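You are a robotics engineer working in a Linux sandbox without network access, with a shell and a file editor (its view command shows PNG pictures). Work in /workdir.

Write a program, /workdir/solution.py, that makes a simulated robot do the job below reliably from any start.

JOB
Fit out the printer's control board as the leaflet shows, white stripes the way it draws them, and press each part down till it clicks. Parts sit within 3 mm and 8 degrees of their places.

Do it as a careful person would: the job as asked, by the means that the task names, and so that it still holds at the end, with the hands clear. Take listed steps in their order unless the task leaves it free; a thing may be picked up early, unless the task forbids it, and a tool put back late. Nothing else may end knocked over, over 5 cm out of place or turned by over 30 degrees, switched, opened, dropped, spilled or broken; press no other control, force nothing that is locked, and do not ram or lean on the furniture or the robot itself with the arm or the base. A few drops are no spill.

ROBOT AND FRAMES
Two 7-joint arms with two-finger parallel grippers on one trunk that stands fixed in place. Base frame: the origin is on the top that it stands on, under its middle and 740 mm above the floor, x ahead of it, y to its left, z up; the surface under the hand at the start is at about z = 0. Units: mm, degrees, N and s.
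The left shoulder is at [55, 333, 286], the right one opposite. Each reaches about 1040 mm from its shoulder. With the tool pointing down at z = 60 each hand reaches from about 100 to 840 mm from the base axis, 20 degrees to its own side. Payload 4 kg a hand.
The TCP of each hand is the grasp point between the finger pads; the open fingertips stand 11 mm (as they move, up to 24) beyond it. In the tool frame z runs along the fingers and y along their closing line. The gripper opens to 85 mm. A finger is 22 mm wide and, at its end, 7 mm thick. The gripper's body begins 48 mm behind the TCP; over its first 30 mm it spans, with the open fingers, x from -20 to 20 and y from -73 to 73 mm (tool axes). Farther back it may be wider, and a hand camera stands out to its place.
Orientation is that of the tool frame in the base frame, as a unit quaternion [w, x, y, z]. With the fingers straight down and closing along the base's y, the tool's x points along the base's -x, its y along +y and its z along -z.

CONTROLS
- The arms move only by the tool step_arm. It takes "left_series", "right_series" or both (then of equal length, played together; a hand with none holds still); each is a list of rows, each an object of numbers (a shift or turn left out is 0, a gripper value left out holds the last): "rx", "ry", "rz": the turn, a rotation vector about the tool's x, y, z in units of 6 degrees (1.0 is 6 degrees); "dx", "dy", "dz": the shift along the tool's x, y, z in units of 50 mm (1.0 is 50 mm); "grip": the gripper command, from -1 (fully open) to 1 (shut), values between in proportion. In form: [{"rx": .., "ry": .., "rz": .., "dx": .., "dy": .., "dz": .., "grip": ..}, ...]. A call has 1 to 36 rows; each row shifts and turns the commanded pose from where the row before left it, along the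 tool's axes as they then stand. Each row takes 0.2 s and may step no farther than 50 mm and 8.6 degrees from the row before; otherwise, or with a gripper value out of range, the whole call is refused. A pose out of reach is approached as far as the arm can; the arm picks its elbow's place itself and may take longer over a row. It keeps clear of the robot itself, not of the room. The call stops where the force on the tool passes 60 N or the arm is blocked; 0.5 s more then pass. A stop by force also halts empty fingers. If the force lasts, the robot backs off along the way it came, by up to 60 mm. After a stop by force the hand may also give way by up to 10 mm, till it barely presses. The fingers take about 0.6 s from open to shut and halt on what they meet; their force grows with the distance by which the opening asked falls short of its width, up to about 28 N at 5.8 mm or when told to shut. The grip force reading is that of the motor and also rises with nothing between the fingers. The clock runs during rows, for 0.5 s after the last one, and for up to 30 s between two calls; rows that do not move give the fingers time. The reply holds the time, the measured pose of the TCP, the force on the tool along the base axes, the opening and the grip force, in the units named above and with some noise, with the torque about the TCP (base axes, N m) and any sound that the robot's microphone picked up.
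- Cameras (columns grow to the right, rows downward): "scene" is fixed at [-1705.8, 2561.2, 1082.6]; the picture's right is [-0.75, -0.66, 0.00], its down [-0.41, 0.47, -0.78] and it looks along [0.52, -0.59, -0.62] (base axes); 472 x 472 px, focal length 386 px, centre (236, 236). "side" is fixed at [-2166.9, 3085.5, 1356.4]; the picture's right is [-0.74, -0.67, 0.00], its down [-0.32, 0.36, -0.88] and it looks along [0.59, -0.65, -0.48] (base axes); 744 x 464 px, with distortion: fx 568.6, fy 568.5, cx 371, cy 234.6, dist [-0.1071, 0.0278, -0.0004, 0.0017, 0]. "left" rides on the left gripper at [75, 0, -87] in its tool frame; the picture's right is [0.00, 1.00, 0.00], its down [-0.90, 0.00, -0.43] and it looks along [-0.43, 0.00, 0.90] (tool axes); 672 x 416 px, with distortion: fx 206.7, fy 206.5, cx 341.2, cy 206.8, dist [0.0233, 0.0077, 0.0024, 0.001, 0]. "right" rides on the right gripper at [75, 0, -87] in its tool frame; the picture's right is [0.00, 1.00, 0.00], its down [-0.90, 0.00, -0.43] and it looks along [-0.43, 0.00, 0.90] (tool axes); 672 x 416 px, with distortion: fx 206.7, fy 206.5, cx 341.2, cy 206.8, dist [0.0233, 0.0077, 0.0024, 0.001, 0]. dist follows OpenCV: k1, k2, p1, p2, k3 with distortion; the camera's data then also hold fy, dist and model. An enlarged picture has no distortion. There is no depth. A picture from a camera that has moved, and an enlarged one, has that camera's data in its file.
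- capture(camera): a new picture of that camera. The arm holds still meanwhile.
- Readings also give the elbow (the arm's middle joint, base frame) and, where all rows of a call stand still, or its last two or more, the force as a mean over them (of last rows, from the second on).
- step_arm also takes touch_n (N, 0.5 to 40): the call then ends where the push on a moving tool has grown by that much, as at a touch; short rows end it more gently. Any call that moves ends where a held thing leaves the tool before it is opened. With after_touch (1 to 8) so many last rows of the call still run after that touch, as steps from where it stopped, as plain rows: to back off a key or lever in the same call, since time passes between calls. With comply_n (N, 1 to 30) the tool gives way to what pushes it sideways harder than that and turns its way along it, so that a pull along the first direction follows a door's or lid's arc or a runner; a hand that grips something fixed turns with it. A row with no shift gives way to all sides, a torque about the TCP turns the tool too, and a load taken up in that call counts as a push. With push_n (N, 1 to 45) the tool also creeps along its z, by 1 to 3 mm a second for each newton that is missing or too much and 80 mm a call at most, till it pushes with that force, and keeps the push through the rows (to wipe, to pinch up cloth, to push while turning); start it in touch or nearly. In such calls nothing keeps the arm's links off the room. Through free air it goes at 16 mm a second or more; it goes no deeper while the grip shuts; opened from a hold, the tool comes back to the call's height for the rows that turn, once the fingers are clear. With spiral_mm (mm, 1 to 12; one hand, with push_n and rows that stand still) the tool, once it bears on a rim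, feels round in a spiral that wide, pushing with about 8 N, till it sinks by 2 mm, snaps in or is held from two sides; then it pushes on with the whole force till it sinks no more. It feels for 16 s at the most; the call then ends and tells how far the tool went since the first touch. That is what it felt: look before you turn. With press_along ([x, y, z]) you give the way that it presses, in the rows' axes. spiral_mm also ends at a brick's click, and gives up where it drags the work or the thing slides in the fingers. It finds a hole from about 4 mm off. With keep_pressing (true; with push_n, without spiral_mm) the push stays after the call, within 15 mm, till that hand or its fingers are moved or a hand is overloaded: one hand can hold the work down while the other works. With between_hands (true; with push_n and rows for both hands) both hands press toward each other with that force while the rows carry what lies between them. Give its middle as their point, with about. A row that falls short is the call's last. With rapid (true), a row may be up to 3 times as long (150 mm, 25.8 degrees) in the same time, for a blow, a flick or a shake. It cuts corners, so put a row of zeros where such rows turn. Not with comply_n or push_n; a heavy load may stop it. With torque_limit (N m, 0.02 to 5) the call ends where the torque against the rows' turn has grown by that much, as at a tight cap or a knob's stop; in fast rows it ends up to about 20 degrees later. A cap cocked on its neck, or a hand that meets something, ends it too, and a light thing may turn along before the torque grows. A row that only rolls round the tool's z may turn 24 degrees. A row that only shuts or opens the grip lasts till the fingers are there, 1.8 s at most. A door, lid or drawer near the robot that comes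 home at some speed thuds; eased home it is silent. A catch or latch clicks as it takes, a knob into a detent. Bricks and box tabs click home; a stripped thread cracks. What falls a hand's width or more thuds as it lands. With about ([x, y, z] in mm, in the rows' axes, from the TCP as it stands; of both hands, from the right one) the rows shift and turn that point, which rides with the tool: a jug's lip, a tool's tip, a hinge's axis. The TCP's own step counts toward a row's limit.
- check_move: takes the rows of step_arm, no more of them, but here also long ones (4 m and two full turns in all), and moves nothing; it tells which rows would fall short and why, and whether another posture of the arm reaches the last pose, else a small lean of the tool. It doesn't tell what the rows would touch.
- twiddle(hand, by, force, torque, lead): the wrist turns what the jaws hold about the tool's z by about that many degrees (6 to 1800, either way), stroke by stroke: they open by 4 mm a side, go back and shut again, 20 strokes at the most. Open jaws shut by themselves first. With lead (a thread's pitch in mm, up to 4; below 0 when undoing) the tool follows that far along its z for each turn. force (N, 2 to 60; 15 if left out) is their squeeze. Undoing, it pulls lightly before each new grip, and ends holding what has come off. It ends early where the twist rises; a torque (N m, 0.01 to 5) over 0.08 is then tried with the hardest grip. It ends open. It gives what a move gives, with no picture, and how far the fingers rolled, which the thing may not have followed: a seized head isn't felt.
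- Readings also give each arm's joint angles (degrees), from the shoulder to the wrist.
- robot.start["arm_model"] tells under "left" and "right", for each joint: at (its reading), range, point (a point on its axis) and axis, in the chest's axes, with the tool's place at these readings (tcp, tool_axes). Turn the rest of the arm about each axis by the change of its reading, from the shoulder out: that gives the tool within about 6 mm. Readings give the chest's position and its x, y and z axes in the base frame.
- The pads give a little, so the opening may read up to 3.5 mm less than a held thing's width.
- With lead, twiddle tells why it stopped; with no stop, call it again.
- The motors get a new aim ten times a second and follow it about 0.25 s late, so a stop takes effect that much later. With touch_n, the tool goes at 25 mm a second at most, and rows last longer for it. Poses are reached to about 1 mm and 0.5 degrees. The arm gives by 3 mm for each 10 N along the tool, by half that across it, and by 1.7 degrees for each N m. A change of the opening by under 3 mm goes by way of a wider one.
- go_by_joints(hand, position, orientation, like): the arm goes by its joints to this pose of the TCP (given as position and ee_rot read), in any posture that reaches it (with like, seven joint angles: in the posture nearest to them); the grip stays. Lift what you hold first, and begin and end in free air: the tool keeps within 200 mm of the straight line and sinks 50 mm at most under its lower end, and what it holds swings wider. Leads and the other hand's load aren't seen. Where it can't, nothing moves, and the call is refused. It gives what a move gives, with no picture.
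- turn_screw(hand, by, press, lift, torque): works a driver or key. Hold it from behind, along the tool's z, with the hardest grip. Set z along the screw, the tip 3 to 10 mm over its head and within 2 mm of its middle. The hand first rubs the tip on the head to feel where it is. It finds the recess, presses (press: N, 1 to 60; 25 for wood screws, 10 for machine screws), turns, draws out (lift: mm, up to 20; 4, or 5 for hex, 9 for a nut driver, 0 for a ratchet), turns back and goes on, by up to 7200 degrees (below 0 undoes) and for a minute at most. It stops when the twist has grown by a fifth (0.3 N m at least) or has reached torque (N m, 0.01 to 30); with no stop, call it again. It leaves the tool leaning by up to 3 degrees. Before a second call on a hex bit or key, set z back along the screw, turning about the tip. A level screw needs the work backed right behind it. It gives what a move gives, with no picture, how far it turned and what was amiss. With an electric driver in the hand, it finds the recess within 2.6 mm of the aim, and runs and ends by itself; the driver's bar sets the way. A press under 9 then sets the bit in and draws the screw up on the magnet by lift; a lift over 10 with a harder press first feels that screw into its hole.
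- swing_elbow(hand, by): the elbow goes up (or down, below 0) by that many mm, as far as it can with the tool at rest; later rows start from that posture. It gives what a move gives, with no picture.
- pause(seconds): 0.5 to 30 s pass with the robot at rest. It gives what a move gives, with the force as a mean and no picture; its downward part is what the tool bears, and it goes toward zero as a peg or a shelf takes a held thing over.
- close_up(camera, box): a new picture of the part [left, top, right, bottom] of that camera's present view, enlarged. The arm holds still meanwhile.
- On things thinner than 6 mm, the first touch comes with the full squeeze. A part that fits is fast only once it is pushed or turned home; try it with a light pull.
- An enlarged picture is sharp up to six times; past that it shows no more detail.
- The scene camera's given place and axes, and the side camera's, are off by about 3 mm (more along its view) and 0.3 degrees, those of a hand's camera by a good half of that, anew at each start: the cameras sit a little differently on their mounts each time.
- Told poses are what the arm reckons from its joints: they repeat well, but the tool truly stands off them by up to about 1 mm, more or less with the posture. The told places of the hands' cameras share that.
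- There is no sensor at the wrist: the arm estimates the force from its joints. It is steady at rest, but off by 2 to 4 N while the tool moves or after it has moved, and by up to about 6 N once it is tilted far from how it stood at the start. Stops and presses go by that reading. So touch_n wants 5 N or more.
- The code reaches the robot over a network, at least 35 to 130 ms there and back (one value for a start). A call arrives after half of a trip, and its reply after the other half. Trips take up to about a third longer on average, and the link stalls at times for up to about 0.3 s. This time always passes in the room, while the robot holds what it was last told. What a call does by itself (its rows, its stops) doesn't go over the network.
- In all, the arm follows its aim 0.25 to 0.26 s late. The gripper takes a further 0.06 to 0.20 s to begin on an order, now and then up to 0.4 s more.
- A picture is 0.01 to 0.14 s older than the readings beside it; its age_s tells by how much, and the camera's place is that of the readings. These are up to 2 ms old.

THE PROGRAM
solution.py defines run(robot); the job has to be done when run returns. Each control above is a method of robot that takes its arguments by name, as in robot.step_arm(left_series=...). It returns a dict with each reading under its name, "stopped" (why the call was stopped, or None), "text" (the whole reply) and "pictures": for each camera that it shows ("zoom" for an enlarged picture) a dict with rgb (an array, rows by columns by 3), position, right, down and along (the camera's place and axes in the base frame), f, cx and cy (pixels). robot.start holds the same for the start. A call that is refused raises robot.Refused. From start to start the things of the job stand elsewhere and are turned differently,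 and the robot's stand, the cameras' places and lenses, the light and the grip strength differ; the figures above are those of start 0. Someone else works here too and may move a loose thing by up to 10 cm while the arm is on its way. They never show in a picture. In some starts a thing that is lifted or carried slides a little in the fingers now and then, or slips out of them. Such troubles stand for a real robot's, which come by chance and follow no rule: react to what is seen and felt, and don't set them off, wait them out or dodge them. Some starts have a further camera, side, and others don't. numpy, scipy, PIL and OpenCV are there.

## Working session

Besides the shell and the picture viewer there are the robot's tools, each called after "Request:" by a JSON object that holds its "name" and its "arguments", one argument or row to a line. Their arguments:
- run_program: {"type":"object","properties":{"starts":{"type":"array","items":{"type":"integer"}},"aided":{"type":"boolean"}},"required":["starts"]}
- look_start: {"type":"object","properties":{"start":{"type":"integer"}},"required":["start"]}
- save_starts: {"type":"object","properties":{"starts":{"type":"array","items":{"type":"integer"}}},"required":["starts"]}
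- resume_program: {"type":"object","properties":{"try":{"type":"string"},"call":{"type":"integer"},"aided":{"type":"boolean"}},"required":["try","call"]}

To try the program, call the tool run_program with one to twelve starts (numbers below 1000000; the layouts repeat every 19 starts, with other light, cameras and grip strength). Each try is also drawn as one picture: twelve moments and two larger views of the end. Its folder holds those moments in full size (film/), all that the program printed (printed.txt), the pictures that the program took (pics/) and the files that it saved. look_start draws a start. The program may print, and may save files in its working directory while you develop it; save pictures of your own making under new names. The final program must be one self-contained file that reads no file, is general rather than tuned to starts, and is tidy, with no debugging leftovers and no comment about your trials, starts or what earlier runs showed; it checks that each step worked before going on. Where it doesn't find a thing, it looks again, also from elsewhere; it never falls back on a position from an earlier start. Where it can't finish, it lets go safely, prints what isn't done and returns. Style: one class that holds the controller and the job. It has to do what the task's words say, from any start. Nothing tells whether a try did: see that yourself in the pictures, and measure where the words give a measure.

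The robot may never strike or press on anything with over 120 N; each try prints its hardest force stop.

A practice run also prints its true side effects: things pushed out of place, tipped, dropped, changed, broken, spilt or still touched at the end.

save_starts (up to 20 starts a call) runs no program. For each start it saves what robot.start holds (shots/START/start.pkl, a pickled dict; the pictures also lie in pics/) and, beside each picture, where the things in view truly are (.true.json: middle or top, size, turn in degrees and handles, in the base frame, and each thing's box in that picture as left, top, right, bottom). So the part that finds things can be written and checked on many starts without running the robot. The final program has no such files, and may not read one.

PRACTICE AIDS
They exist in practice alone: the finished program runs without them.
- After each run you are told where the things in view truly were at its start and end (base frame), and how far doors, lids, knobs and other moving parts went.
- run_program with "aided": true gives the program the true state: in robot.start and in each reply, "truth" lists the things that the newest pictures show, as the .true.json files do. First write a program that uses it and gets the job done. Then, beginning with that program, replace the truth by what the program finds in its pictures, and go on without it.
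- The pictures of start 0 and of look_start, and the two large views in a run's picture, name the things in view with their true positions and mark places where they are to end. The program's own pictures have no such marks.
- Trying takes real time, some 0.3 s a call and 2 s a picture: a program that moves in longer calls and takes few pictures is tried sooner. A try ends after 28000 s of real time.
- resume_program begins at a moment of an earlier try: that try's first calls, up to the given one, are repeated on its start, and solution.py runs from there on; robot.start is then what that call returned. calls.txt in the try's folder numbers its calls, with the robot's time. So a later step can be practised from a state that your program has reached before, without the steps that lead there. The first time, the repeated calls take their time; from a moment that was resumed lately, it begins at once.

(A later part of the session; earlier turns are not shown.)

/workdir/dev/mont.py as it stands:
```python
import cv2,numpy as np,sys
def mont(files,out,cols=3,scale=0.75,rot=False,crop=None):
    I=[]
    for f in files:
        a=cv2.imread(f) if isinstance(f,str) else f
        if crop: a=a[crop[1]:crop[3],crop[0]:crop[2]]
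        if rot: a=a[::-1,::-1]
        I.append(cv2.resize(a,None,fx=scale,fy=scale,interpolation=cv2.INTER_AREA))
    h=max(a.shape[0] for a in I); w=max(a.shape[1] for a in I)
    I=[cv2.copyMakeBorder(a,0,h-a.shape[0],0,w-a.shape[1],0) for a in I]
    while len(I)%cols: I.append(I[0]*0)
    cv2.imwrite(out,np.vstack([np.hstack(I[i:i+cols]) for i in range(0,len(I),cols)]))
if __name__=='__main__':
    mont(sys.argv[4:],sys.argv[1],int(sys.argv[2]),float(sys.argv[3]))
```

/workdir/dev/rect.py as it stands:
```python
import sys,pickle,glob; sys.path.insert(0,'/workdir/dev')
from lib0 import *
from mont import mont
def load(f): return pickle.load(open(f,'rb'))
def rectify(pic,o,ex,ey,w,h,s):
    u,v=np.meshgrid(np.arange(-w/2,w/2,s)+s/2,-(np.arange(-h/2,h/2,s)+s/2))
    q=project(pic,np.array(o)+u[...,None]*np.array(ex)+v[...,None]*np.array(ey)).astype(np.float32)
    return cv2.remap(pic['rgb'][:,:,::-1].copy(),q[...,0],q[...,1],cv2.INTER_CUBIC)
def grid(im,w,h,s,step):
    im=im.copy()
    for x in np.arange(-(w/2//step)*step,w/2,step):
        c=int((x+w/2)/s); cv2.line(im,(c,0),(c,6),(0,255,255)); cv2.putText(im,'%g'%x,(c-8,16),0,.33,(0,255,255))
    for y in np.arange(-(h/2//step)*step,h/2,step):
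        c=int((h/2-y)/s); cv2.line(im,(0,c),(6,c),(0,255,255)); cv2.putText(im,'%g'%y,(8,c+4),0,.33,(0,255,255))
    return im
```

View /workdir/pics/m.png

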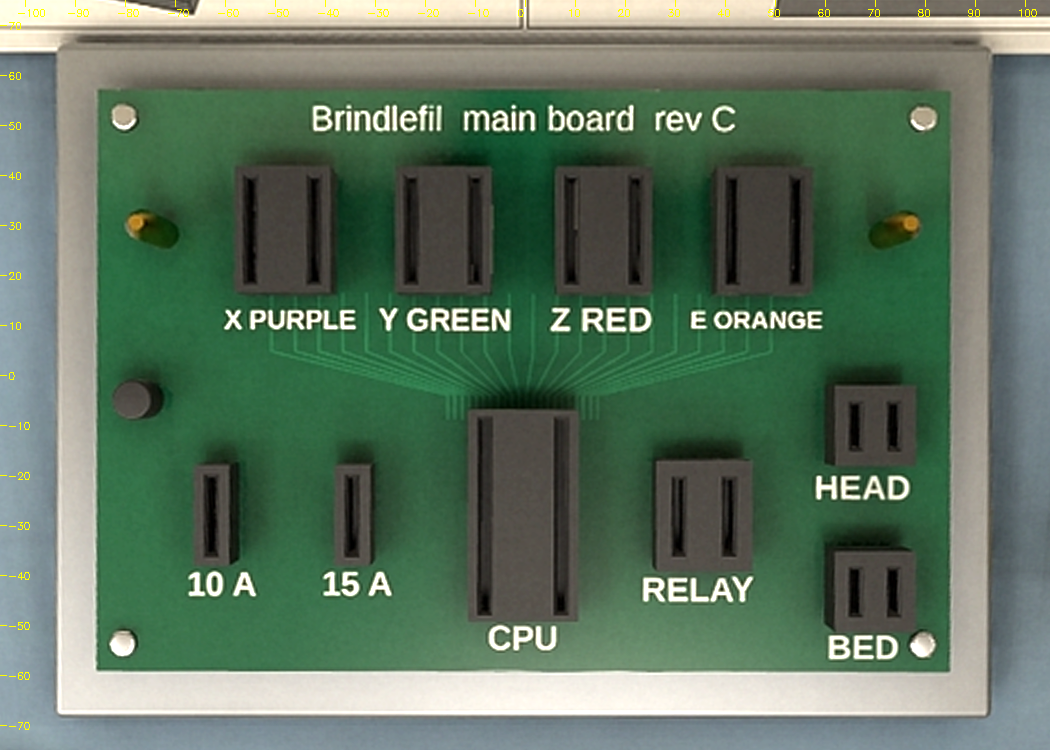

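```bash
cd /workdir; mkdir -p src; cat > src/a_geom.py <<'E'
import itertools
import math
from types import SimpleNamespace as Record

import cv2
import numpy as np
from scipy import ndimage
from scipy.spatial.transform import Rotation

# ------------------------------------------------------------------ geometry
# A pose is a 4 x 4 matrix. Lengths are in mm and angles in degrees.

X, Y, Z = np.eye(3)
CORNERS = np.array(list(itertools.product((0, 1), repeat=3)), bool)


def unit(v):
    v = np.asarray(v, float)
    return v / (np.linalg.norm(v, axis=-1, keepdims=True) + 1e-12)


def turn(axis, degrees):
    return Rotation.from_rotvec(unit(axis) * math.radians(degrees)).as_matrix()


def pose(position=(0, 0, 0), rotation=None):
    result = np.eye(4)
    result[:3, 3] = position
    if rotation is not None:
        result[:3, :3] = rotation
    return result


def inverse(frame):
    return pose(-frame[:3, :3].T @ frame[:3, 3], frame[:3, :3].T)


def carry(frame, points):
    return np.asarray(points, float) @ frame[:3, :3].T + frame[:3, 3]


def shifted(frame, by):
    return pose(frame[:3, 3] + by, frame[:3, :3])


def turn_between(a, b):
    """Rotation vector, in base axes, that turns pose a to pose b."""
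    return Rotation.from_matrix(b[:3, :3] @ a[:3, :3].T).as_rotvec(degrees=True)


def apart(a, b):
    """Distance and angle between two poses."""
    return np.linalg.norm(b[:3, 3] - a[:3, 3]), np.linalg.norm(turn_between(a, b))


def angle(a, b):
    return math.degrees(math.acos(np.clip(unit(a) @ unit(b), -1, 1)))


def aligning(a, b):
    """The shortest rotation that takes direction a to direction b."""
    axis = np.cross(a, b)
    if np.linalg.norm(axis) < 1e-9:
        axis = np.cross(a, (0.6, 0.0, 0.8))
    return turn(axis, angle(a, b))


def box(paint, width, depth, bottom, top, x=0.0, y=0.0, radius=0.0):
    """A box of a model; a radius below 0 marks one whose edges are not to be measured."""
    return paint, (x - width / 2, y - depth / 2, bottom), (x + width / 2, y + depth / 2, top), radius


def model(boxes):
    paints, low, high, radii = zip(*boxes)
    low, high = np.array(low, float), np.array(high, float)
    return Record(paints=paints, low=low, high=high, radii=np.array(radii, float), boxes=list(boxes),
                  corners=np.where(CORNERS[None], high[:, None], low[:, None]).reshape(-1, 3),
                  middle=(low.min(0) + high.max(0)) / 2, size=high.max(0) - low.min(0))


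def cast(shape, origin, rays):
    """Where rays first meet a model: distance (inf for a miss), box and face."""
    reciprocal = 1 / np.where(np.abs(rays) < 1e-9, 1e-9, rays)[:, None]
    origin = np.asarray(origin, float).reshape(-1, 1, 3)
    a, b = (shape.low - origin) * reciprocal, (shape.high - origin) * reciprocal
    enter, leave = np.minimum(a, b), np.maximum(a, b).min(2)
    distance = enter.max(2)
    distance[(distance > leave) | (leave < 0)] = np.inf
    which, each = distance.argmin(1), np.arange(len(rays))
    axis = enter[each, which].argmax(1)
    return distance[each, which], which, 2 * axis + (rays[each, axis] < 0)

E
cat > src/c_fit.py <<'E'

# ------------------------------------------------------------------ pictures
# A view holds a picture, its camera's pose (x right, y down, z along) and its lens.

def project(view, points):
    local = (np.asarray(points, float) - view.pose[:3, 3]) @ view.pose[:3, :3]
    depth = np.maximum(local[..., 2], 1.0)
    x, y = local[..., 0] / depth, local[..., 1] / depth
    if view.dist is not None:
        k1, k2, p1, p2, k3 = view.dist
        r2 = np.minimum(x * x + y * y, 6.0)
        radial = 1 + r2 * (k1 + r2 * (k2 + r2 * k3))
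        x, y = (x * radial + 2 * p1 * x * y + p2 * (r2 + 2 * x * x),
                y * radial + p1 * (r2 + 2 * y * y) + 2 * p2 * x * y)
    return np.stack([view.cx + view.fx * x, view.cy + view.fy * y], -1)


def rays_through(view, pixels):
    pixels = np.asarray(pixels, float)
    local = np.stack([(pixels[..., 0] - view.cx) / view.fx, (pixels[..., 1] - view.cy) / view.fy,
                      np.ones(pixels.shape[:-1])], -1)
    return unit(local @ view.pose[:3, :3].T)


def inside(view, pixels, margin=0.0):
    rows, columns = view.rgb.shape[:2]
    return ((pixels >= margin) & (pixels <= (columns - 1 - margin, rows - 1 - margin))).all(-1)


def sample(image, pixels):
    """Bilinear samples of an image at a two-dimensional array of pixel positions."""
    pixels = pixels.astype(np.float32)
    return cv2.remap(image, pixels[..., 0], pixels[..., 1], cv2.INTER_LINEAR, borderMode=cv2.BORDER_REPLICATE)


def hidden(view, points, occluders):
    """Which points lie behind one of the (model, pose) pairs."""
    result = np.zeros(len(points), bool)
    for shape, frame in occluders:
        back = inverse(frame)
        eye = carry(back, view.pose[:3, 3])
        result |= cast(shape, eye, carry(back, points) - eye)[0] < 1
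    return result


def visible_edges(view, shape, frame, occluders=()):
    """Points on the edges of a model that a view shows, with the face on either side of each."""
    eye = carry(inverse(frame), view.pose[:3, 3])
    pixel = np.linalg.norm(shape.middle - eye) / view.fx
    points, along, owner = [], [], []
    for index in np.flatnonzero(shape.radii >= 0):
        radius = shape.radii[index]
        low, high = shape.low[index] + radius, shape.high[index] - radius
        for axis in range(3):
            length = high[axis] - low[axis] - 5 * pixel
            if length <= 0:
                continue
            count = int(np.clip(length / (5 * pixel), 1, 30))
            steps = ((np.arange(count) + 0.5) / count - 0.5) * length + (low[axis] + high[axis]) / 2
            for corner in CORNERS[~CORNERS[:, axis]]:
                line = np.tile(np.where(corner, high, low), (count, 1))
                line[:, axis] = steps
                outward = np.where(corner, 1.0, -1.0)
                outward[axis] = 0
                facing = (eye - line[count // 2]) * outward > 0
                if not facing.any():
                    continue
                if facing.sum() == 1:
                    tangent = np.cross(np.eye(3)[axis], eye - line[count // 2])
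                    outward = tangent * np.sign(tangent @ outward)
                points.append(line + radius * unit(outward))
                along.append(np.tile(np.eye(3)[axis], (count, 1)))
                owner.append(np.full(count, index))
    points, along, owner = np.vstack(points), np.vstack(along), np.concatenate(owner)
    rays = points - eye
    reach = np.linalg.norm(rays, axis=1)
    across = np.cross(along, unit(rays))
    keep = (np.linalg.norm(across, axis=1) > 0.25) & inside(view, project(view, carry(frame, points)), 4)
    across = unit(across)
    slack = shape.radii[owner]
    distance, which, _ = cast(shape, eye, unit(rays))
    keep &= (distance > reach - 0.3) | (which == owner)
    sides = []
    for sign in (-1, 1):
        beside = points + sign * across * (0.7 * pixel + 0.6 * slack)[:, None]
        distance, which, face = cast(shape, eye, unit(beside - eye))
        sides.append(np.where(np.isfinite(distance), 6 * which + face, -1))
        keep &= ~hidden(view, carry(frame, points + sign * across * 5 * pixel), occluders)
    paints = np.array(shape.paints + ('',))
    alike = paints[sides[0] // 6] == paints[sides[1] // 6]
    keep &= ~(alike & (sides[0] % 6 == sides[1] % 6))
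    return Record(points=points[keep], across=across[keep], sides=np.array(sides).T[keep],
                  weight=np.where(alike, 0.3, 1.0)[keep], pixel=pixel)


def face_colours(view, shape, frame, occluders=()):
    """The median colour that the view has on each face of a model; NaN where none is seen."""
    outline = project(view, carry(frame, shape.corners))
    rows, columns = view.rgb.shape[:2]
    low = np.clip(outline.min(0), 0, (columns - 2, rows - 2))
    high = np.clip(outline.max(0), low + 1, (columns - 1, rows - 1))
    grid = np.stack(np.meshgrid(*np.linspace(low, high, 56).T), -1)
    rays = rays_through(view, grid).reshape(-1, 3)
    distance, which, face = cast(shape, carry(inverse(frame), view.pose[:3, 3]), rays @ frame[:3, :3])
    seen = np.isfinite(distance)
    seen[seen] = ~hidden(view, view.pose[:3, 3] + rays[seen] * distance[seen, None], occluders)
    colours = sample(view.rgb, grid).reshape(-1, 3)[seen]
    kinds = np.unique(shape.paints, return_inverse=True)[1]
    groups = (6 * kinds[which] + face)[seen]
    table = np.full((6 * len(kinds) + 1, 3), np.nan)
    every = (6 * kinds[:, None] + np.arange(6)).ravel()
    for group in np.unique(groups):
        table[:-1][every == group] = np.median(colours[groups == group], 0)
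    return table


def match_edges(view, shape, frame, reach, occluders=()):
    """For each visible edge point, the picture's edge within reach (mm) across it."""
    edges = visible_edges(view, shape, frame, occluders)
    if len(edges.points) < 4:
        return None
    start = project(view, carry(frame, edges.points))
    normal = unit(project(view, carry(frame, edges.points + 0.1 * edges.across)) - start)
    span = max(3, round(reach / edges.pixel))
    steps = np.arange(-span - 3, span + 4)
    line = start[:, None] + steps[:, None] * normal[:, None]
    tangent = (normal[:, ::-1] * (1, -1))[:, None]
    profile = sum(sample(view.rgb, line + k * tangent) for k in (-1.5, 0, 1.5)) / 3
    slope = ndimage.gaussian_filter1d(profile, 1.0, axis=1, order=1, mode='nearest')
    colours = face_colours(view, shape, frame, occluders)[edges.sides]
    colours = np.where(np.isnan(colours), profile[:, [0, -1]], colours)
    expected = unit(colours[:, 1] - colours[:, 0])
    strength = np.maximum(np.einsum('nkc,nc->nk', slope, expected), 0)
    peak = (strength >= np.roll(strength, 1, 1)) & (strength > np.roll(strength, -1, 1)) & (abs(steps) <= span)
    best = (peak * np.sqrt(strength) * np.exp(-0.7 * (steps / span) ** 2)).argmax(1).clip(1, len(steps) - 2)
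    each = np.arange(len(best))
    before, at, after = (strength[each, best + k] for k in (-1, 0, 1))
    offset = steps[best] + np.clip((before - after) / (2 * np.minimum(before - 2 * at + after, -1e-6)), -1, 1)
    edges.normal, edges.view = normal, view
    edges.target = (start * normal).sum(1) + offset
    edges.found = peak[each, best] * np.clip(at / 4.0, 0, 1)
    return edges


def edge_errors(edges, frame):
    return (project(edges.view, carry(frame, edges.points)) * edges.normal).sum(1) - edges.target


def refine(views, shape, frame, freedom=(30, 30, 30, 30, 30, 30), reaches=(1.5, 1.0, 0.6, 0.4), occluders=()):
    """Fits a model's pose to the edges in the views.

    freedom is how far the pose may be off: mm along and degrees about the base axes.
    Returns the pose and the share of the model's edges that the pictures bear out.
    """
    centre = carry(frame, shape.middle)

    def moved(step):
        rotation = Rotation.from_rotvec(step[3:], degrees=True).as_matrix()
        return pose(centre + step[:3] - rotation @ centre, rotation) @ frame

    step, support, prior = np.zeros(6), 0.0, 1 / np.square(freedom)
    for reach in reaches:
        found = [match_edges(view, shape, moved(step), reach, occluders) for view in views]
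        found = [edges for edges in found if edges is not None]
        if not found:
            return frame, 0.0

        def errors(step):
            return np.concatenate([edge_errors(edges, moved(step)) for edges in found])

        wanted = np.concatenate([edges.weight for edges in found])
        weight = wanted * np.concatenate([edges.found for edges in found])
        pixel = np.concatenate([np.full(len(edges.weight), edges.pixel) for edges in found])
        error = errors(step)
        jacobian = np.stack([(errors(step + 0.01 * d) - error) / 0.01 for d in np.eye(6)], 1)
        change = np.zeros(6)
        for scale in (0.6, 0.4, 0.3, 0.2, 0.2):
            spread = np.maximum(scale * reach / pixel, 0.6)
            trust = 0.15 * weight / (1 + ((error + jacobian @ change) / spread) ** 2)
            change = -np.linalg.solve(jacobian.T @ (trust[:, None] * jacobian) + np.diag(prior),
                                      jacobian.T @ (trust * error) + prior * step)
        step += change
        support = weight @ (abs(errors(step)) < np.maximum(1.3, 0.25 / pixel)) / wanted.sum()
    return moved(step), float(support)

E
cat > dev/dv.py <<'E'
import sys,pickle,glob,time; sys.path.insert(0,'/workdir/dev')
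from mont import mont
for _f in sorted(glob.glob('/workdir/src/[a-z]_*.py')): exec(compile(open(_f).read(),_f,'exec'))
np.set_printoptions(precision=2,suppress=True,linewidth=170)
def load(f): return pickle.load(open(f,'rb'))
def mkview(p):
    R=Rotation.from_matrix(np.array([p['right'],p['down'],p['along']]).T).as_matrix()
    return Record(rgb=p['rgb'].astype(np.float32),pose=pose(p['position'],R),fx=p['f'],fy=p.get('fy',p['f']),cx=p['cx']-.5,cy=p['cy']-.5,dist=p.get('dist'))
def draw(view,items,occ=(),size=None,pad=25,gain=1.3):
    im=np.clip(view.rgb[:,:,::-1]*gain,0,255).astype(np.uint8); k=2
    im=cv2.resize(im,None,fx=k,fy=k,interpolation=cv2.INTER_CUBIC); Q=[]
    for shape,frame in items:
        e=visible_edges(view,shape,frame,occ); q=(project(view,carry(frame,e.points))+.5)*k-.5
        Q.append((project(view,carry(frame,shape.corners))+.5)*k)
        for a in q: cv2.circle(im,(int(round(a[0])),int(round(a[1]))),1,(0,255,255),-1)
    if size:
        Q=np.vstack(Q); c=(Q.min(0)+Q.max(0))/2; h=(Q.max(0)-Q.min(0)).max()/2+pad; s=size/2/h
        im=cv2.warpAffine(cv2.GaussianBlur(im,(0,0),max(.3,.35/s)),np.array([[s,0,size/2-s*c[0]],[0,s,size/2-s*c[1]]]),(size,size),flags=cv2.INTER_LINEAR)
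    return im
E
cat > dev/dims.py <<'E'
from dv import *
from scipy.optimize import least_squares
def measure(views,build,P,frame,free_tilt=False,reaches=(2,1.5,1,.7,.5,.4,.4),off=0.5):
    """params + pose + shared camera offset + per-view shift"""
    names=list(P); p=np.array([P[n] for n in names],float); n=len(p); V=len(views); base=[v.pose.copy() for v in views]
    x=np.r_[p,np.zeros(4+6+3*V)]; x0=x.copy(); sig=np.r_[np.full(n,2.),5,5,.3,5,[1.7]*3,[.17]*3,[off]*(3*V)]
    def unpack(x):
        f=pose(frame[:3,3]+x[n:n+3],turn(Z,x[n+3])@frame[:3,:3]); c=pose(x[n+4:n+7],Rotation.from_rotvec(x[n+7:n+10],degrees=True).as_matrix())
        for i,v in enumerate(views): v.pose=shifted(base[i]@c,x[n+10+3*i:n+13+3*i])
        return model(build(**dict(zip(names,x[:n])))),f
    for r in reaches:
        m,f=unpack(x); E=[match_edges(v,m,f,r) for v in views]; D=[]
        for e in E:
            # owner box & relative coords
            d=np.maximum(np.maximum(m.low[None]-e.points[:,None],e.points[:,None]-m.high[None]),0).sum(2)
            near=np.sort(np.minimum(abs(e.points[:,None]-m.low[None]),abs(e.points[:,None]-m.high[None])),2)[...,:2].sum(2)
            o=(d*10+abs(near-0.6*np.maximum(m.radii,0))+1e3*(m.radii<0)).argmin(1); D.append((o,(e.points-m.low[o])/(m.high[o]-m.low[o])))
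        def res(x):
            m,f=unpack(x); out=[]
            for e,(o,t) in zip(E,D):
                e.points=m.low[o]+t*(m.high[o]-m.low[o]); er=edge_errors(e,f); s=max(.6,.3*r/e.pixel)
                out.append(np.sign(er)*s*np.sqrt(np.log1p((er/s)**2)*e.weight*e.found*.3))
            return np.concatenate(out+[(x-x0)/sig])
        x=least_squares(res,x,max_nfev=12).x
    m,f=unpack(x)
    print({k:round(float(v),2) for k,v in zip(names,x)},'pose',x[n:n+4],'cam',x[n+4:n+10],'shift',abs(x[n+10:]).max().round(2),[round(refine([v],m,f,reaches=(.4,))[1],2) for v in views])
    return m,f
def board(pw,pd,pz,sz,bw,bd,bz,dw,dd,dy,dx,fx1,fx2,fy,fw,fd,cw,cd,rx,rw,rd,tx,ty1,ty2,tw,td):
    b=[box('steel',bw,bd,0,bz,radius=1.0),box('pcb',pw,pd,pz-1.6,pz)]
    b+=[box('black',dw,dd,pz,sz,dx*k,dy) for k in (-1.5,-.5,.5,1.5)]
    b+=[box('black',fw,fd,pz,sz,x,fy) for x in (fx1,fx2)]+[box('black',cw,cd,pz,sz,0,fy),box('black',rw,rd,pz,sz,rx,fy)]
    return b+[box('black',tw,td,pz,sz,tx,y) for y in (ty1,ty2)]
if __name__=='__main__':
    d='/workdir/runs/007_start18/'
    V=[mkview(load(d+f'board{i}.pkl')) for i in range(5)]
    m,f=measure(V,board,dict(pw=176,pd=120,pz=22,sz=31,bw=200,bd=144,bz=12,dw=19,dd=25,dy=30,dx=32,fx1=-62,fx2=-34,fy=-27,fw=7.5,fd=20,cw=22,cd=42,rx=36,rw=19,rd=22,tx=70,ty1=-9,ty2=-42,tw=16,td=16),pose((458,150,0),turn(Z,-90)))
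    mont([draw(v,[(m,f)]) for v in V[1:3]],'/workdir/pics/m.png',1,.8,True)
E
cd dev; time python3 dims.py
```

```text
{'pw': 175.86, 'pd': 120.21, 'pz': 22.8, 'sz': 31.87, 'bw': 199.04, 'bd': 143.45, 'bz': 13.81, 'dw': 19.07, 'dd': 25.25, 'dy': 29.87, 'dx': 31.99, 'fx1': -62.03, 'fx2': -34.01, 'fy': -27.07, 'fw': 7.06, 'fd': 20.11, 'cw': 22.07, 'cd': 42.09, 'rx': 35.93, 'rw': 19.14, 'rd': 22.14, 'tx': 70.0, 'ty1': -9.11, 'ty2': -42.08, 'tw': 16.12, 'td': 16.09} pose [-0.86 -0.54 -0.05 -0.14] cam [-0.74 -0.21 -0.33 -0.07 -0.06  0.09] shift 0.36 [0.72, 0.8, 0.83, 0.74, 0.8]
real	0m5.045s
user	0m8.079s
sys	0m0.225s
```

View /workdir/pics/m.png

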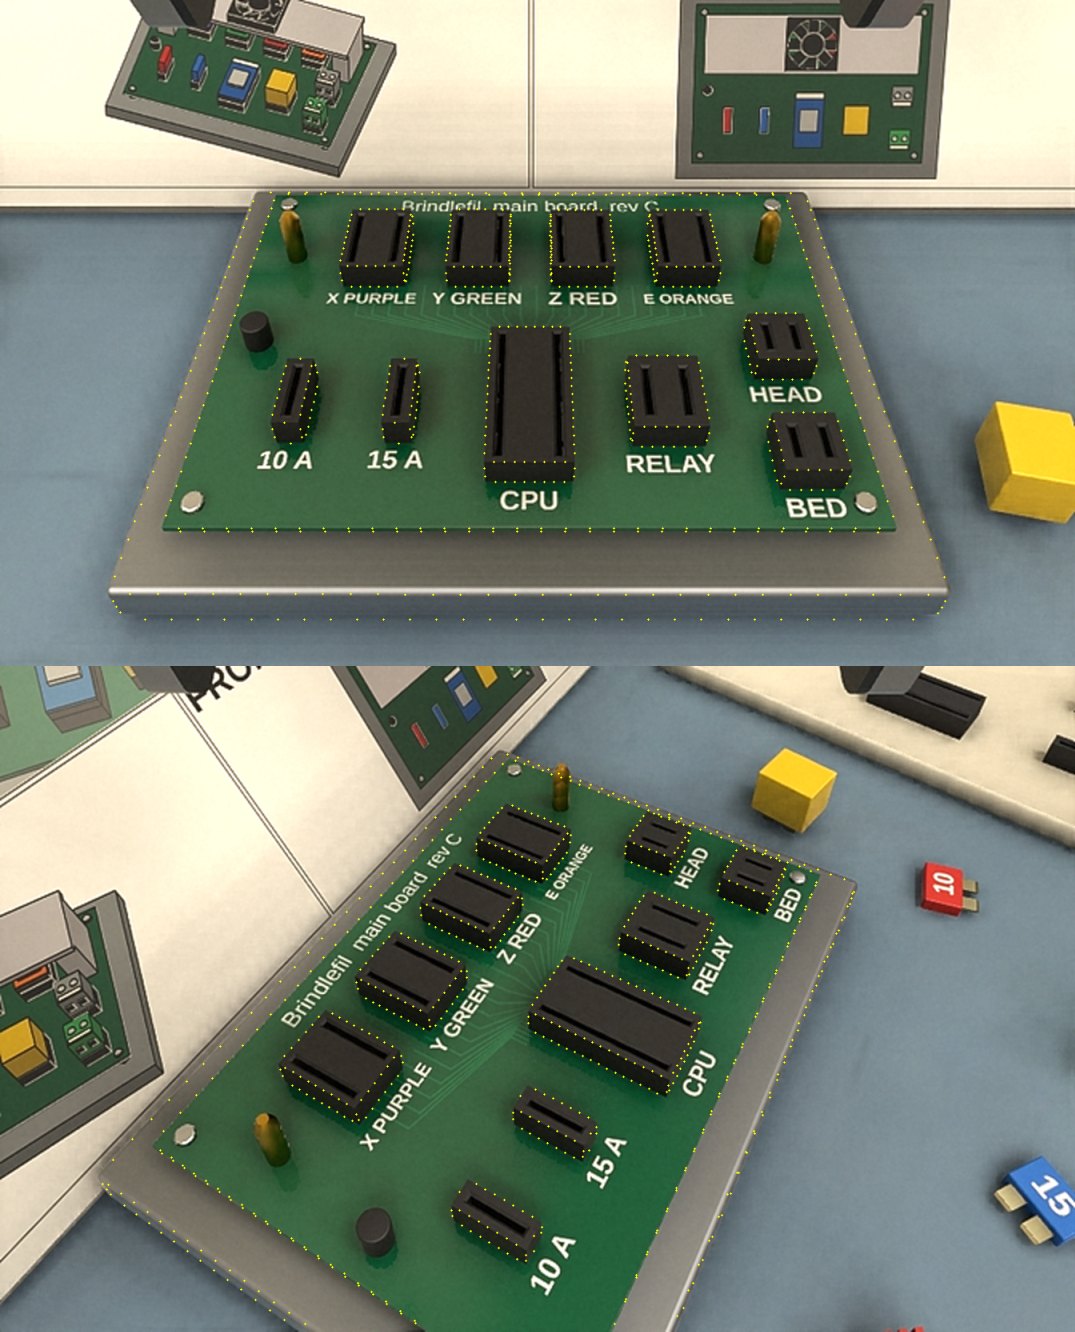

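```bash
cd /workdir/dev; cat > dims2.py <<'E'
from dims import *
def driver(w,d,h,t,s,c,ch,pin,px):
    return [box('black',w,d,0,h),box('own',w,d,h,h+t),box('white',w-.1,s,h+t,h+t+.1,y=d/2-s/2-.05),box('black',c,c,h+t,h+t+ch,radius=-1)]+[box('pin',1,1.2,-pin,0,x,y*2.54,radius=-1) for x in(-px,px) for y in np.arange(8)-3.5]
def cpu(w,d,h,t,s,cw,cd,ch,cy,pin,px):
    return [box('black',w,d,0,h),box('own',w,d,h,h+t),box('white',w-.1,s,h+t,h+t+.1,y=d/2-s/2-.05),box('own',cw,cd,h+t,h+t+ch-.3,y=cy),box('steel',cw,cd,h+t+ch-.3,h+t+ch,y=cy)]+[box('pin',1,1.2,-pin,0,x,y*2.54,radius=-1) for x in(-px,px) for y in np.arange(15)-7]
def sink(w,b,h,f,p): return [box('own',w,w,0,b)]+[box('own',f,f,b,h,i*p,j*p) for i in(-1.5,-.5,.5,1.5) for j in(-1.5,-.5,.5,1.5)]
def fuse(t,d,h,bw,by,bl): return [box('own',t,d,0,h,radius=.6)]+[box('pin',1,bw,-bl,0,0,y) for y in(-by,by)]
def plug(w,d,h,bw,bx,bl,s,sy,hw,hx,hz): return [box('own',w,d,0,h,radius=.7)]+[box('pin',1,bw,-bl,0,x,0) for x in(-bx,bx)]+[box('white',w-1.4,s,h,h+.1,y=sy)]+[box('black',hw,.1,hz-hw/2,hz+hw/2,x,-d/2) for x in(-hx,hx)]
def relay(w,d,h): return [box('own',w,d,0,h,radius=.7)]
def bridge(w,d,z,t,f,fh,lw,ld,lx): return [box('own',w,d,z,z+t),box('black',f,f,z+t,z+t+fh)]+[box('own',lw,ld,0,z,x) for x in(-lx,lx)]
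A='/workdir/runs/007_start18/'; B='/workdir/runs/005_start20/'
def vs(p): return [mkview(load(f)) for f in sorted(glob.glob(p+'?.pkl'))]
out=[]
def go(V,b,P,c,R,org):
    f=pose(np.array(c)-R@org,R); m=model(b(**P)); f=refine(V,m,f,(3,3,1,.1,.1,3),reaches=(3,2,1.5,1))[0]
    f=pose(f[:3,3],aligning(f[:3,:3]@R[2],Z)@f[:3,:3])
    m,f=measure(V,b,P,f,reaches=(1.5,1,.7,.5,.4,.3)); print('  z0',f[2,3].round(2)); out.extend(draw(v,[(m,f)],size=300) for v in V[-2:])
Rz=lambda a:turn(Z,a)
D=dict(w=19,d=25,h=4.6,t=1.6,s=4,c=8,ch=1.8,pin=6,px=6.35)
go(vs(B+'red_motor_driver'),driver,D,(325,87,7),Rz(-67),[0,0,1])
go(vs(A+'green_motor_driver'),driver,D,(351,268,7),Rz(173),[0,0,1])
C=dict(w=22,d=42,h=4.6,t=1.6,s=4,cw=15,cd=18,ch=2.6,cy=0,pin=6,px=7.6)
go(vs(B+'processor_module'),cpu,C,(287,11,7),Rz(-97),[0,0,1.4])
go(vs(A+'processor_module'),cpu,C,(386,-156,11),Rz(-88),[0,0,1.4])
go(vs(B+'red_heat_sink'),sink,dict(w=13,b=4,h=13,f=2,p=3.6),(271,93,6.5),Rz(-22),[0,0,6.5])
F=dict(t=5,d=19,h=12.5,bw=5.2,by=4.6,bl=6.5)
go(vs(B+'red_fuse'),fuse,F,(337,-9.5,2.5),max([Rz(27)@turn(Y,s) for s in(90,-90)],key=lambda R:R[0,2]),[0,0,3])
Pl=dict(w=16,d=16,h=16.5,bw=6,bx=3.8,bl=6,s=3,sy=-6,hw=5,hx=3.8,hz=7)
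go(vs(A+'green_terminal_plug'),plug,Pl,(296,74,11.5),Rz(-25),[0,0,5.5])
go(vs(B+'grey_terminal_plug'),plug,Pl,(244,-179,8),Rz(-5)@np.array([[1,0,0],[0,0,1],[0,-1,0.]]),[0,0,5.5])
go(vs(A+'bed_relay'),relay,dict(w=19,d=22,h=18),(420,18,12),Rz(78),[0,0,6])
go(vs(B+'fan'),bridge,dict(w=162,d=44,z=34,t=3,f=40,fh=10,lw=14,ld=36,lx=72),(573,422,23.5),Rz(-127),[0,0,23.5])
mont(out,'/workdir/pics/m.png',5,1,True)
E
python3 dims2.py 2>&1 | sed "s/'//g"
```

```text
{w: 19.42, d: 25.57, h: 4.34, t: 1.81, s: 4.38, c: 8.0, ch: 1.8, pin: 6.0, px: 6.35} pose [-0.23 -0.49  0.01 -0.01] cam [-0.47  0.07  0.17 -0.03 -0.02 -0.06] shift 0.06 [1.0, 0.99]
  z0 6.14
{w: 18.65, d: 24.66, h: 5.75, t: 0.02, s: 4.18, c: 8.0, ch: 1.8, pin: 6.0, px: 6.35} pose [-0.24 -0.67 -0.01  0.2 ] cam [-0.3   0.61  0.09  0.03 -0.1  -0.13] shift 0.13 [1.0, 0.98]
  z0 8.7
{w: 22.4, d: 42.97, h: 4.38, t: 1.74, s: 4.56, cw: 14.19, cd: 17.03, ch: 2.58, cy: -0.5, pin: 6.0, px: 7.6} pose [-0.63 -0.53  0.02  0.08] cam [-0.43  0.15  0.48 -0.04 -0.01 -0.11] shift 0.23 [0.96, 0.96]
  z0 6.26
{w: 21.82, d: 41.86, h: 4.24, t: 1.67, s: 4.46, cw: 13.83, cd: 16.82, ch: 2.57, cy: -0.46, pin: 6.0, px: 7.6} pose [0.12 0.11 0.07 0.15] cam [ 0.24 -0.15 -0.27 -0.08 -0.03 -0.06] shift 0.26 [1.0, 0.97, 0.66]
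  z0 10.89
{w: 13.28, b: 4.05, h: 13.39, f: 1.93, p: 3.8} pose [-0.28 -1.26  0.    0.01] cam [-0.76  0.66  0.21 -0.02 -0.   -0.01] shift 0.09 [0.85, 0.83]
  z0 0.9
{t: 5.4, d: 19.34, h: 12.76, bw: 5.68, by: 4.61, bl: 6.07} pose [ 0.78 -0.34  0.01 -0.21] cam [-0.32  0.69  0.64  0.    0.01 -0.  ] shift 0.14 [1.0, 0.96]
  z0 3.62
{w: 15.98, d: 15.12, h: 17.53, bw: 6.0, bx: 3.8, bl: 6.0, s: 3.17, sy: -5.95, hw: 5.0, hx: 3.8, hz: 7.0} pose [ 0.36  0.08 -0.   -0.03] cam [ 0.08  0.39  0.12 -0.02 -0.   -0.01] shift 0.04 [0.91, 0.39]
  z0 5.66
{w: 15.21, d: 16.33, h: 16.35, bw: 6.81, bx: 4.12, bl: 5.27, s: 3.66, sy: -7.33, hw: 5.15, hx: 3.87, hz: 7.66} pose [ 0.98 -0.4   0.    0.86] cam [-0.66 -0.51  0.1   0.02 -0.05 -0.03] shift 0.28 [0.44, 0.38]
  z0 4.97
{w: 18.92, d: 21.9, h: 18.06} pose [-0.61 -0.67 -0.02  0.24] cam [-0.68 -0.05  0.    0.02 -0.04 -0.03] shift 0.15 [1.0, 1.0, 0.99]
  z0 7.0
{w: 163.15, d: 44.29, z: 33.74, t: 3.92, f: 40.17, fh: 9.77, lw: 13.99, ld: 35.11, lx: 71.81} pose [ 0.49 -0.36  0.04 -0.17] cam [-0.15  0.68  0.62  0.    0.04  0.03] shift 0.23 [1.0, 0.75, 0.92]
  z0 1.05
```

View /workdir/pics/m.png

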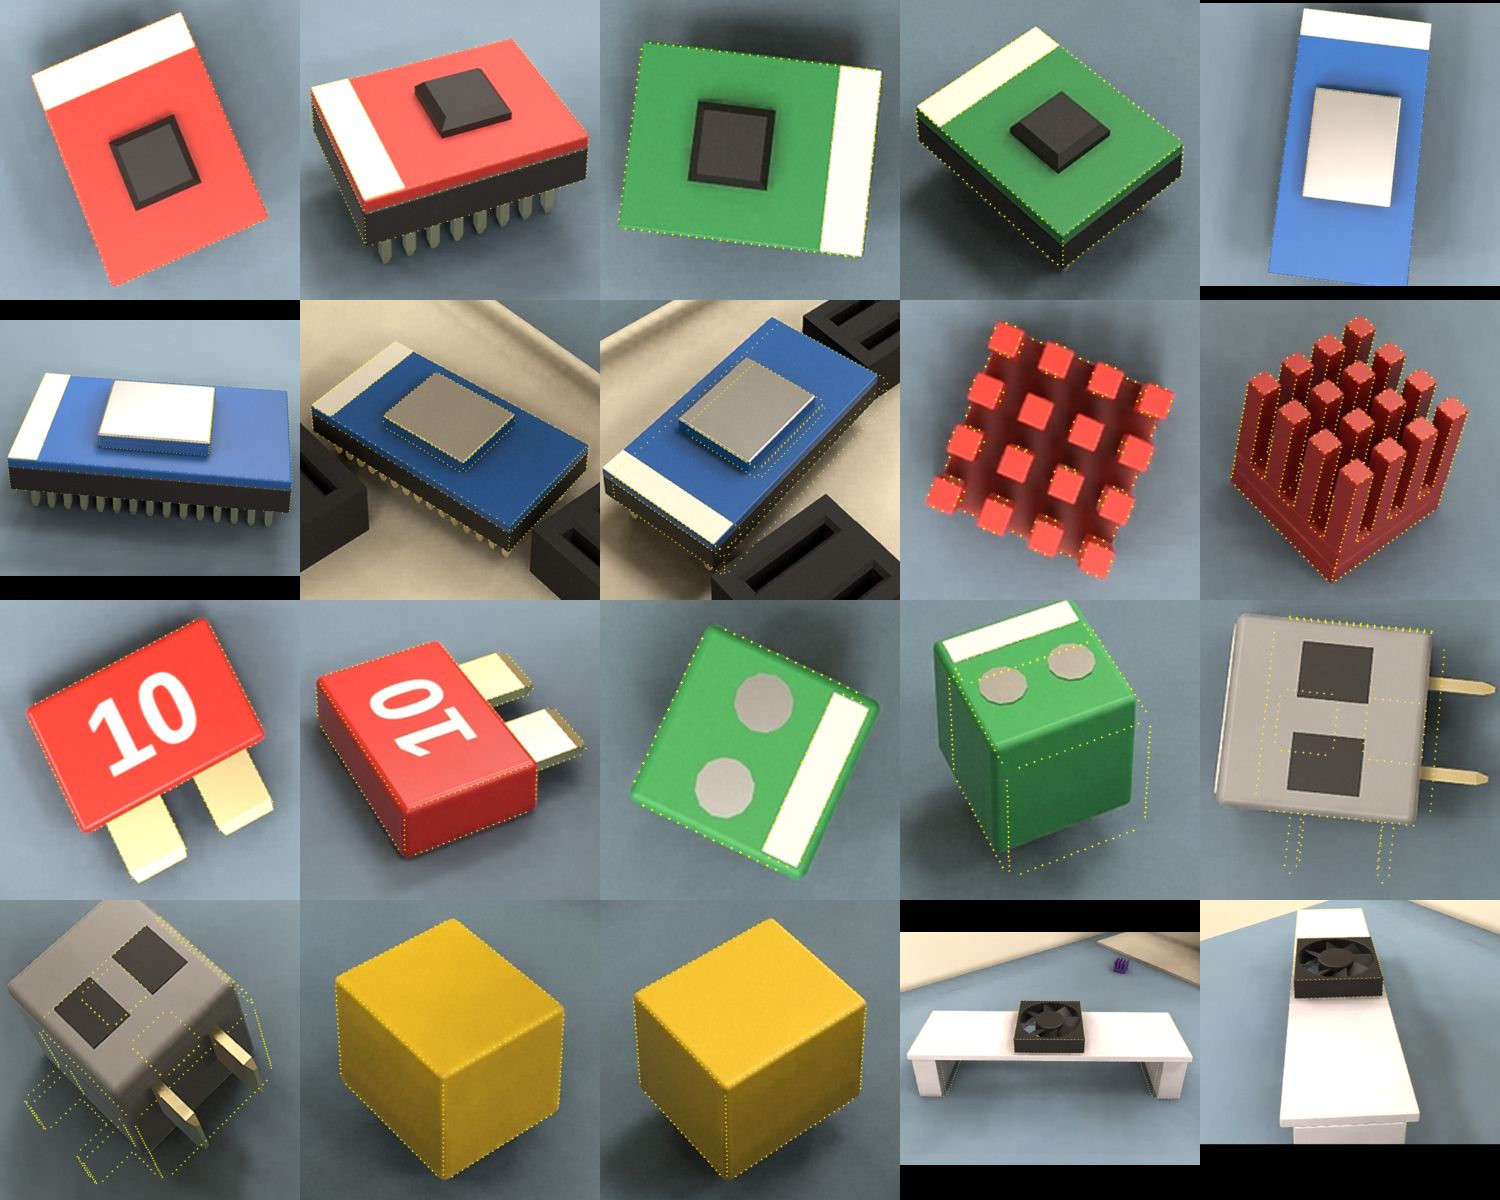

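```bash
cd /workdir/dev; python3 - <<'E' 2>&1 | sed "s/'//g"
src=open('dims2.py').read().split("D=dict")[0]; exec(src)
from rect import grid
def rect(v,F,w,h,s,step=2):
    u,vv=np.meshgrid(np.arange(-w/2,w/2,s)+s/2,-(np.arange(-h/2,h/2,s)+s/2))
    im=sample(v.rgb,project(v,carry(F,np.stack([u,vv,0*u],-1))))[:,:,::-1]
    return grid(np.clip(im*1.4,0,255).astype(np.uint8),w,h,s,step)
m=model(driver(19,25,4.4,1.6,4.3,8,2,6,6.35)); V=vs(B+'red_motor_driver'); o=[]
f=refine(V[:1],m,pose((325,87,6),Rz(-67)),(3,3,3,.1,.1,3),reaches=(3,2,1,.5,.3))[0]
o.append(rect(V[0],f@pose((0,0,6)),28,28,.07,4))
f=refine(V[1:],m,f,(3,3,3,.1,.1,3),reaches=(2,1,.5,.3))[0]
o.append(rect(V[1],f@pose((0,0,8)),28,28,.07,4))
sx=np.sign(carry(inverse(f),V[1].pose[:3,3])[0])
o.append(rect(V[1],f@pose((sx*6.85,0,0),np.array([Y,Z,X]).T),28,28,.07,4))
Pl=dict(w=16,d=16,h=17,bw=6,bx=3.8,bl=6,s=3.2,sy=-5.9,hw=5,hx=3.8,hz=7.5)
m=model(plug(**Pl)); V=vs(A+'green_terminal_plug')
f=refine(V[:1],m,pose((296,74,6),Rz(-25)),(3,3,.3,.1,.1,3),reaches=(3,2,1,.5,.3))[0]
o.append(rect(V[0],f@pose((0,0,17)),28,28,.07,4))
V=vs(B+'grey_terminal_plug'); R=Rz(85)@np.array([[1,0,0],[0,0,1],[0,-1,0.]])
f,s=refine(V[:1],m,pose(np.array([244,-179,8])-R@[0,0,5.5],R),(3,3,.5,.1,.1,3),reaches=(3,2,1,.5,.3)); print(s)
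o.append(rect(V[0],f@pose((0,-8,6),np.array([X,Z,-Y]).T),28,28,.07,4))
o.append(rect(V[0],f@pose((0,-3,6),np.array([X,Z,-Y]).T),28,28,.07,4))
p=load(B+'bed_relay1.pkl'); V=[mkview(load(B+'bed_relay%d.pkl'%i)) for i in (0,1)]; m=model(relay(19,22,18))
f,s=refine(V,m,pose((571,-283,6),Rz(-172)),(3,3,1,.1,.1,3),reaches=(3,2,1,.5,.3)); print(s)
o.append(rect(V[1],f@pose((5.5,0,6),np.array([Y,Z,X]).T),28,28,.07,4))
V=[mkview(load(A+f'board{i}.pkl')) for i in range(5)]
m=model(board(176,120,22.6,31.6,200,144,13.5,19,25,30,32,-62,-34,-27,7,20,22,42,36,19,22,70,-9,-42,16,16))
f,s=refine(V[1:2],m,pose((457,150,0),Rz(-90)),(3,3,3,.1,.1,3),reaches=(2,1,.5,.3)); print(s)
o.append(rect(V[1],f@pose((72,30,31),np.array([X,Z,-Y]).T),28,28,.07,4))
f,s=refine(V[:1],m,f,(3,3,3,.1,.1,3),reaches=(2,1,.5,.3)); print(s)
o.append(rect(V[0],f@pose((52,-25,31.6)),56,56,.14,4))
mont(o,'/workdir/pics/m.png',3,1)
d='/workdir/runs/006_start1/'; o=[]
for n,ax in (('g-1',0),('g0.4',0),('gs',1)):
    p=load(d+n+'.pkl'); T=pose(*p['tool']); v=mkview(p); v.rgb=v.rgb*2
    F=T@pose((0,0,-60),np.array([Y,-Z,-X]).T if ax==0 else np.array([X,-Z,Y]).T)
    o.append(rect(v,F,200,190,.4,20))
mont(o,'/workdir/pics/m2.png',3,1)
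E
```

```text
0.8362312178578989
0.6917117430167798
0.771327882937394
0.7017816178400547
```

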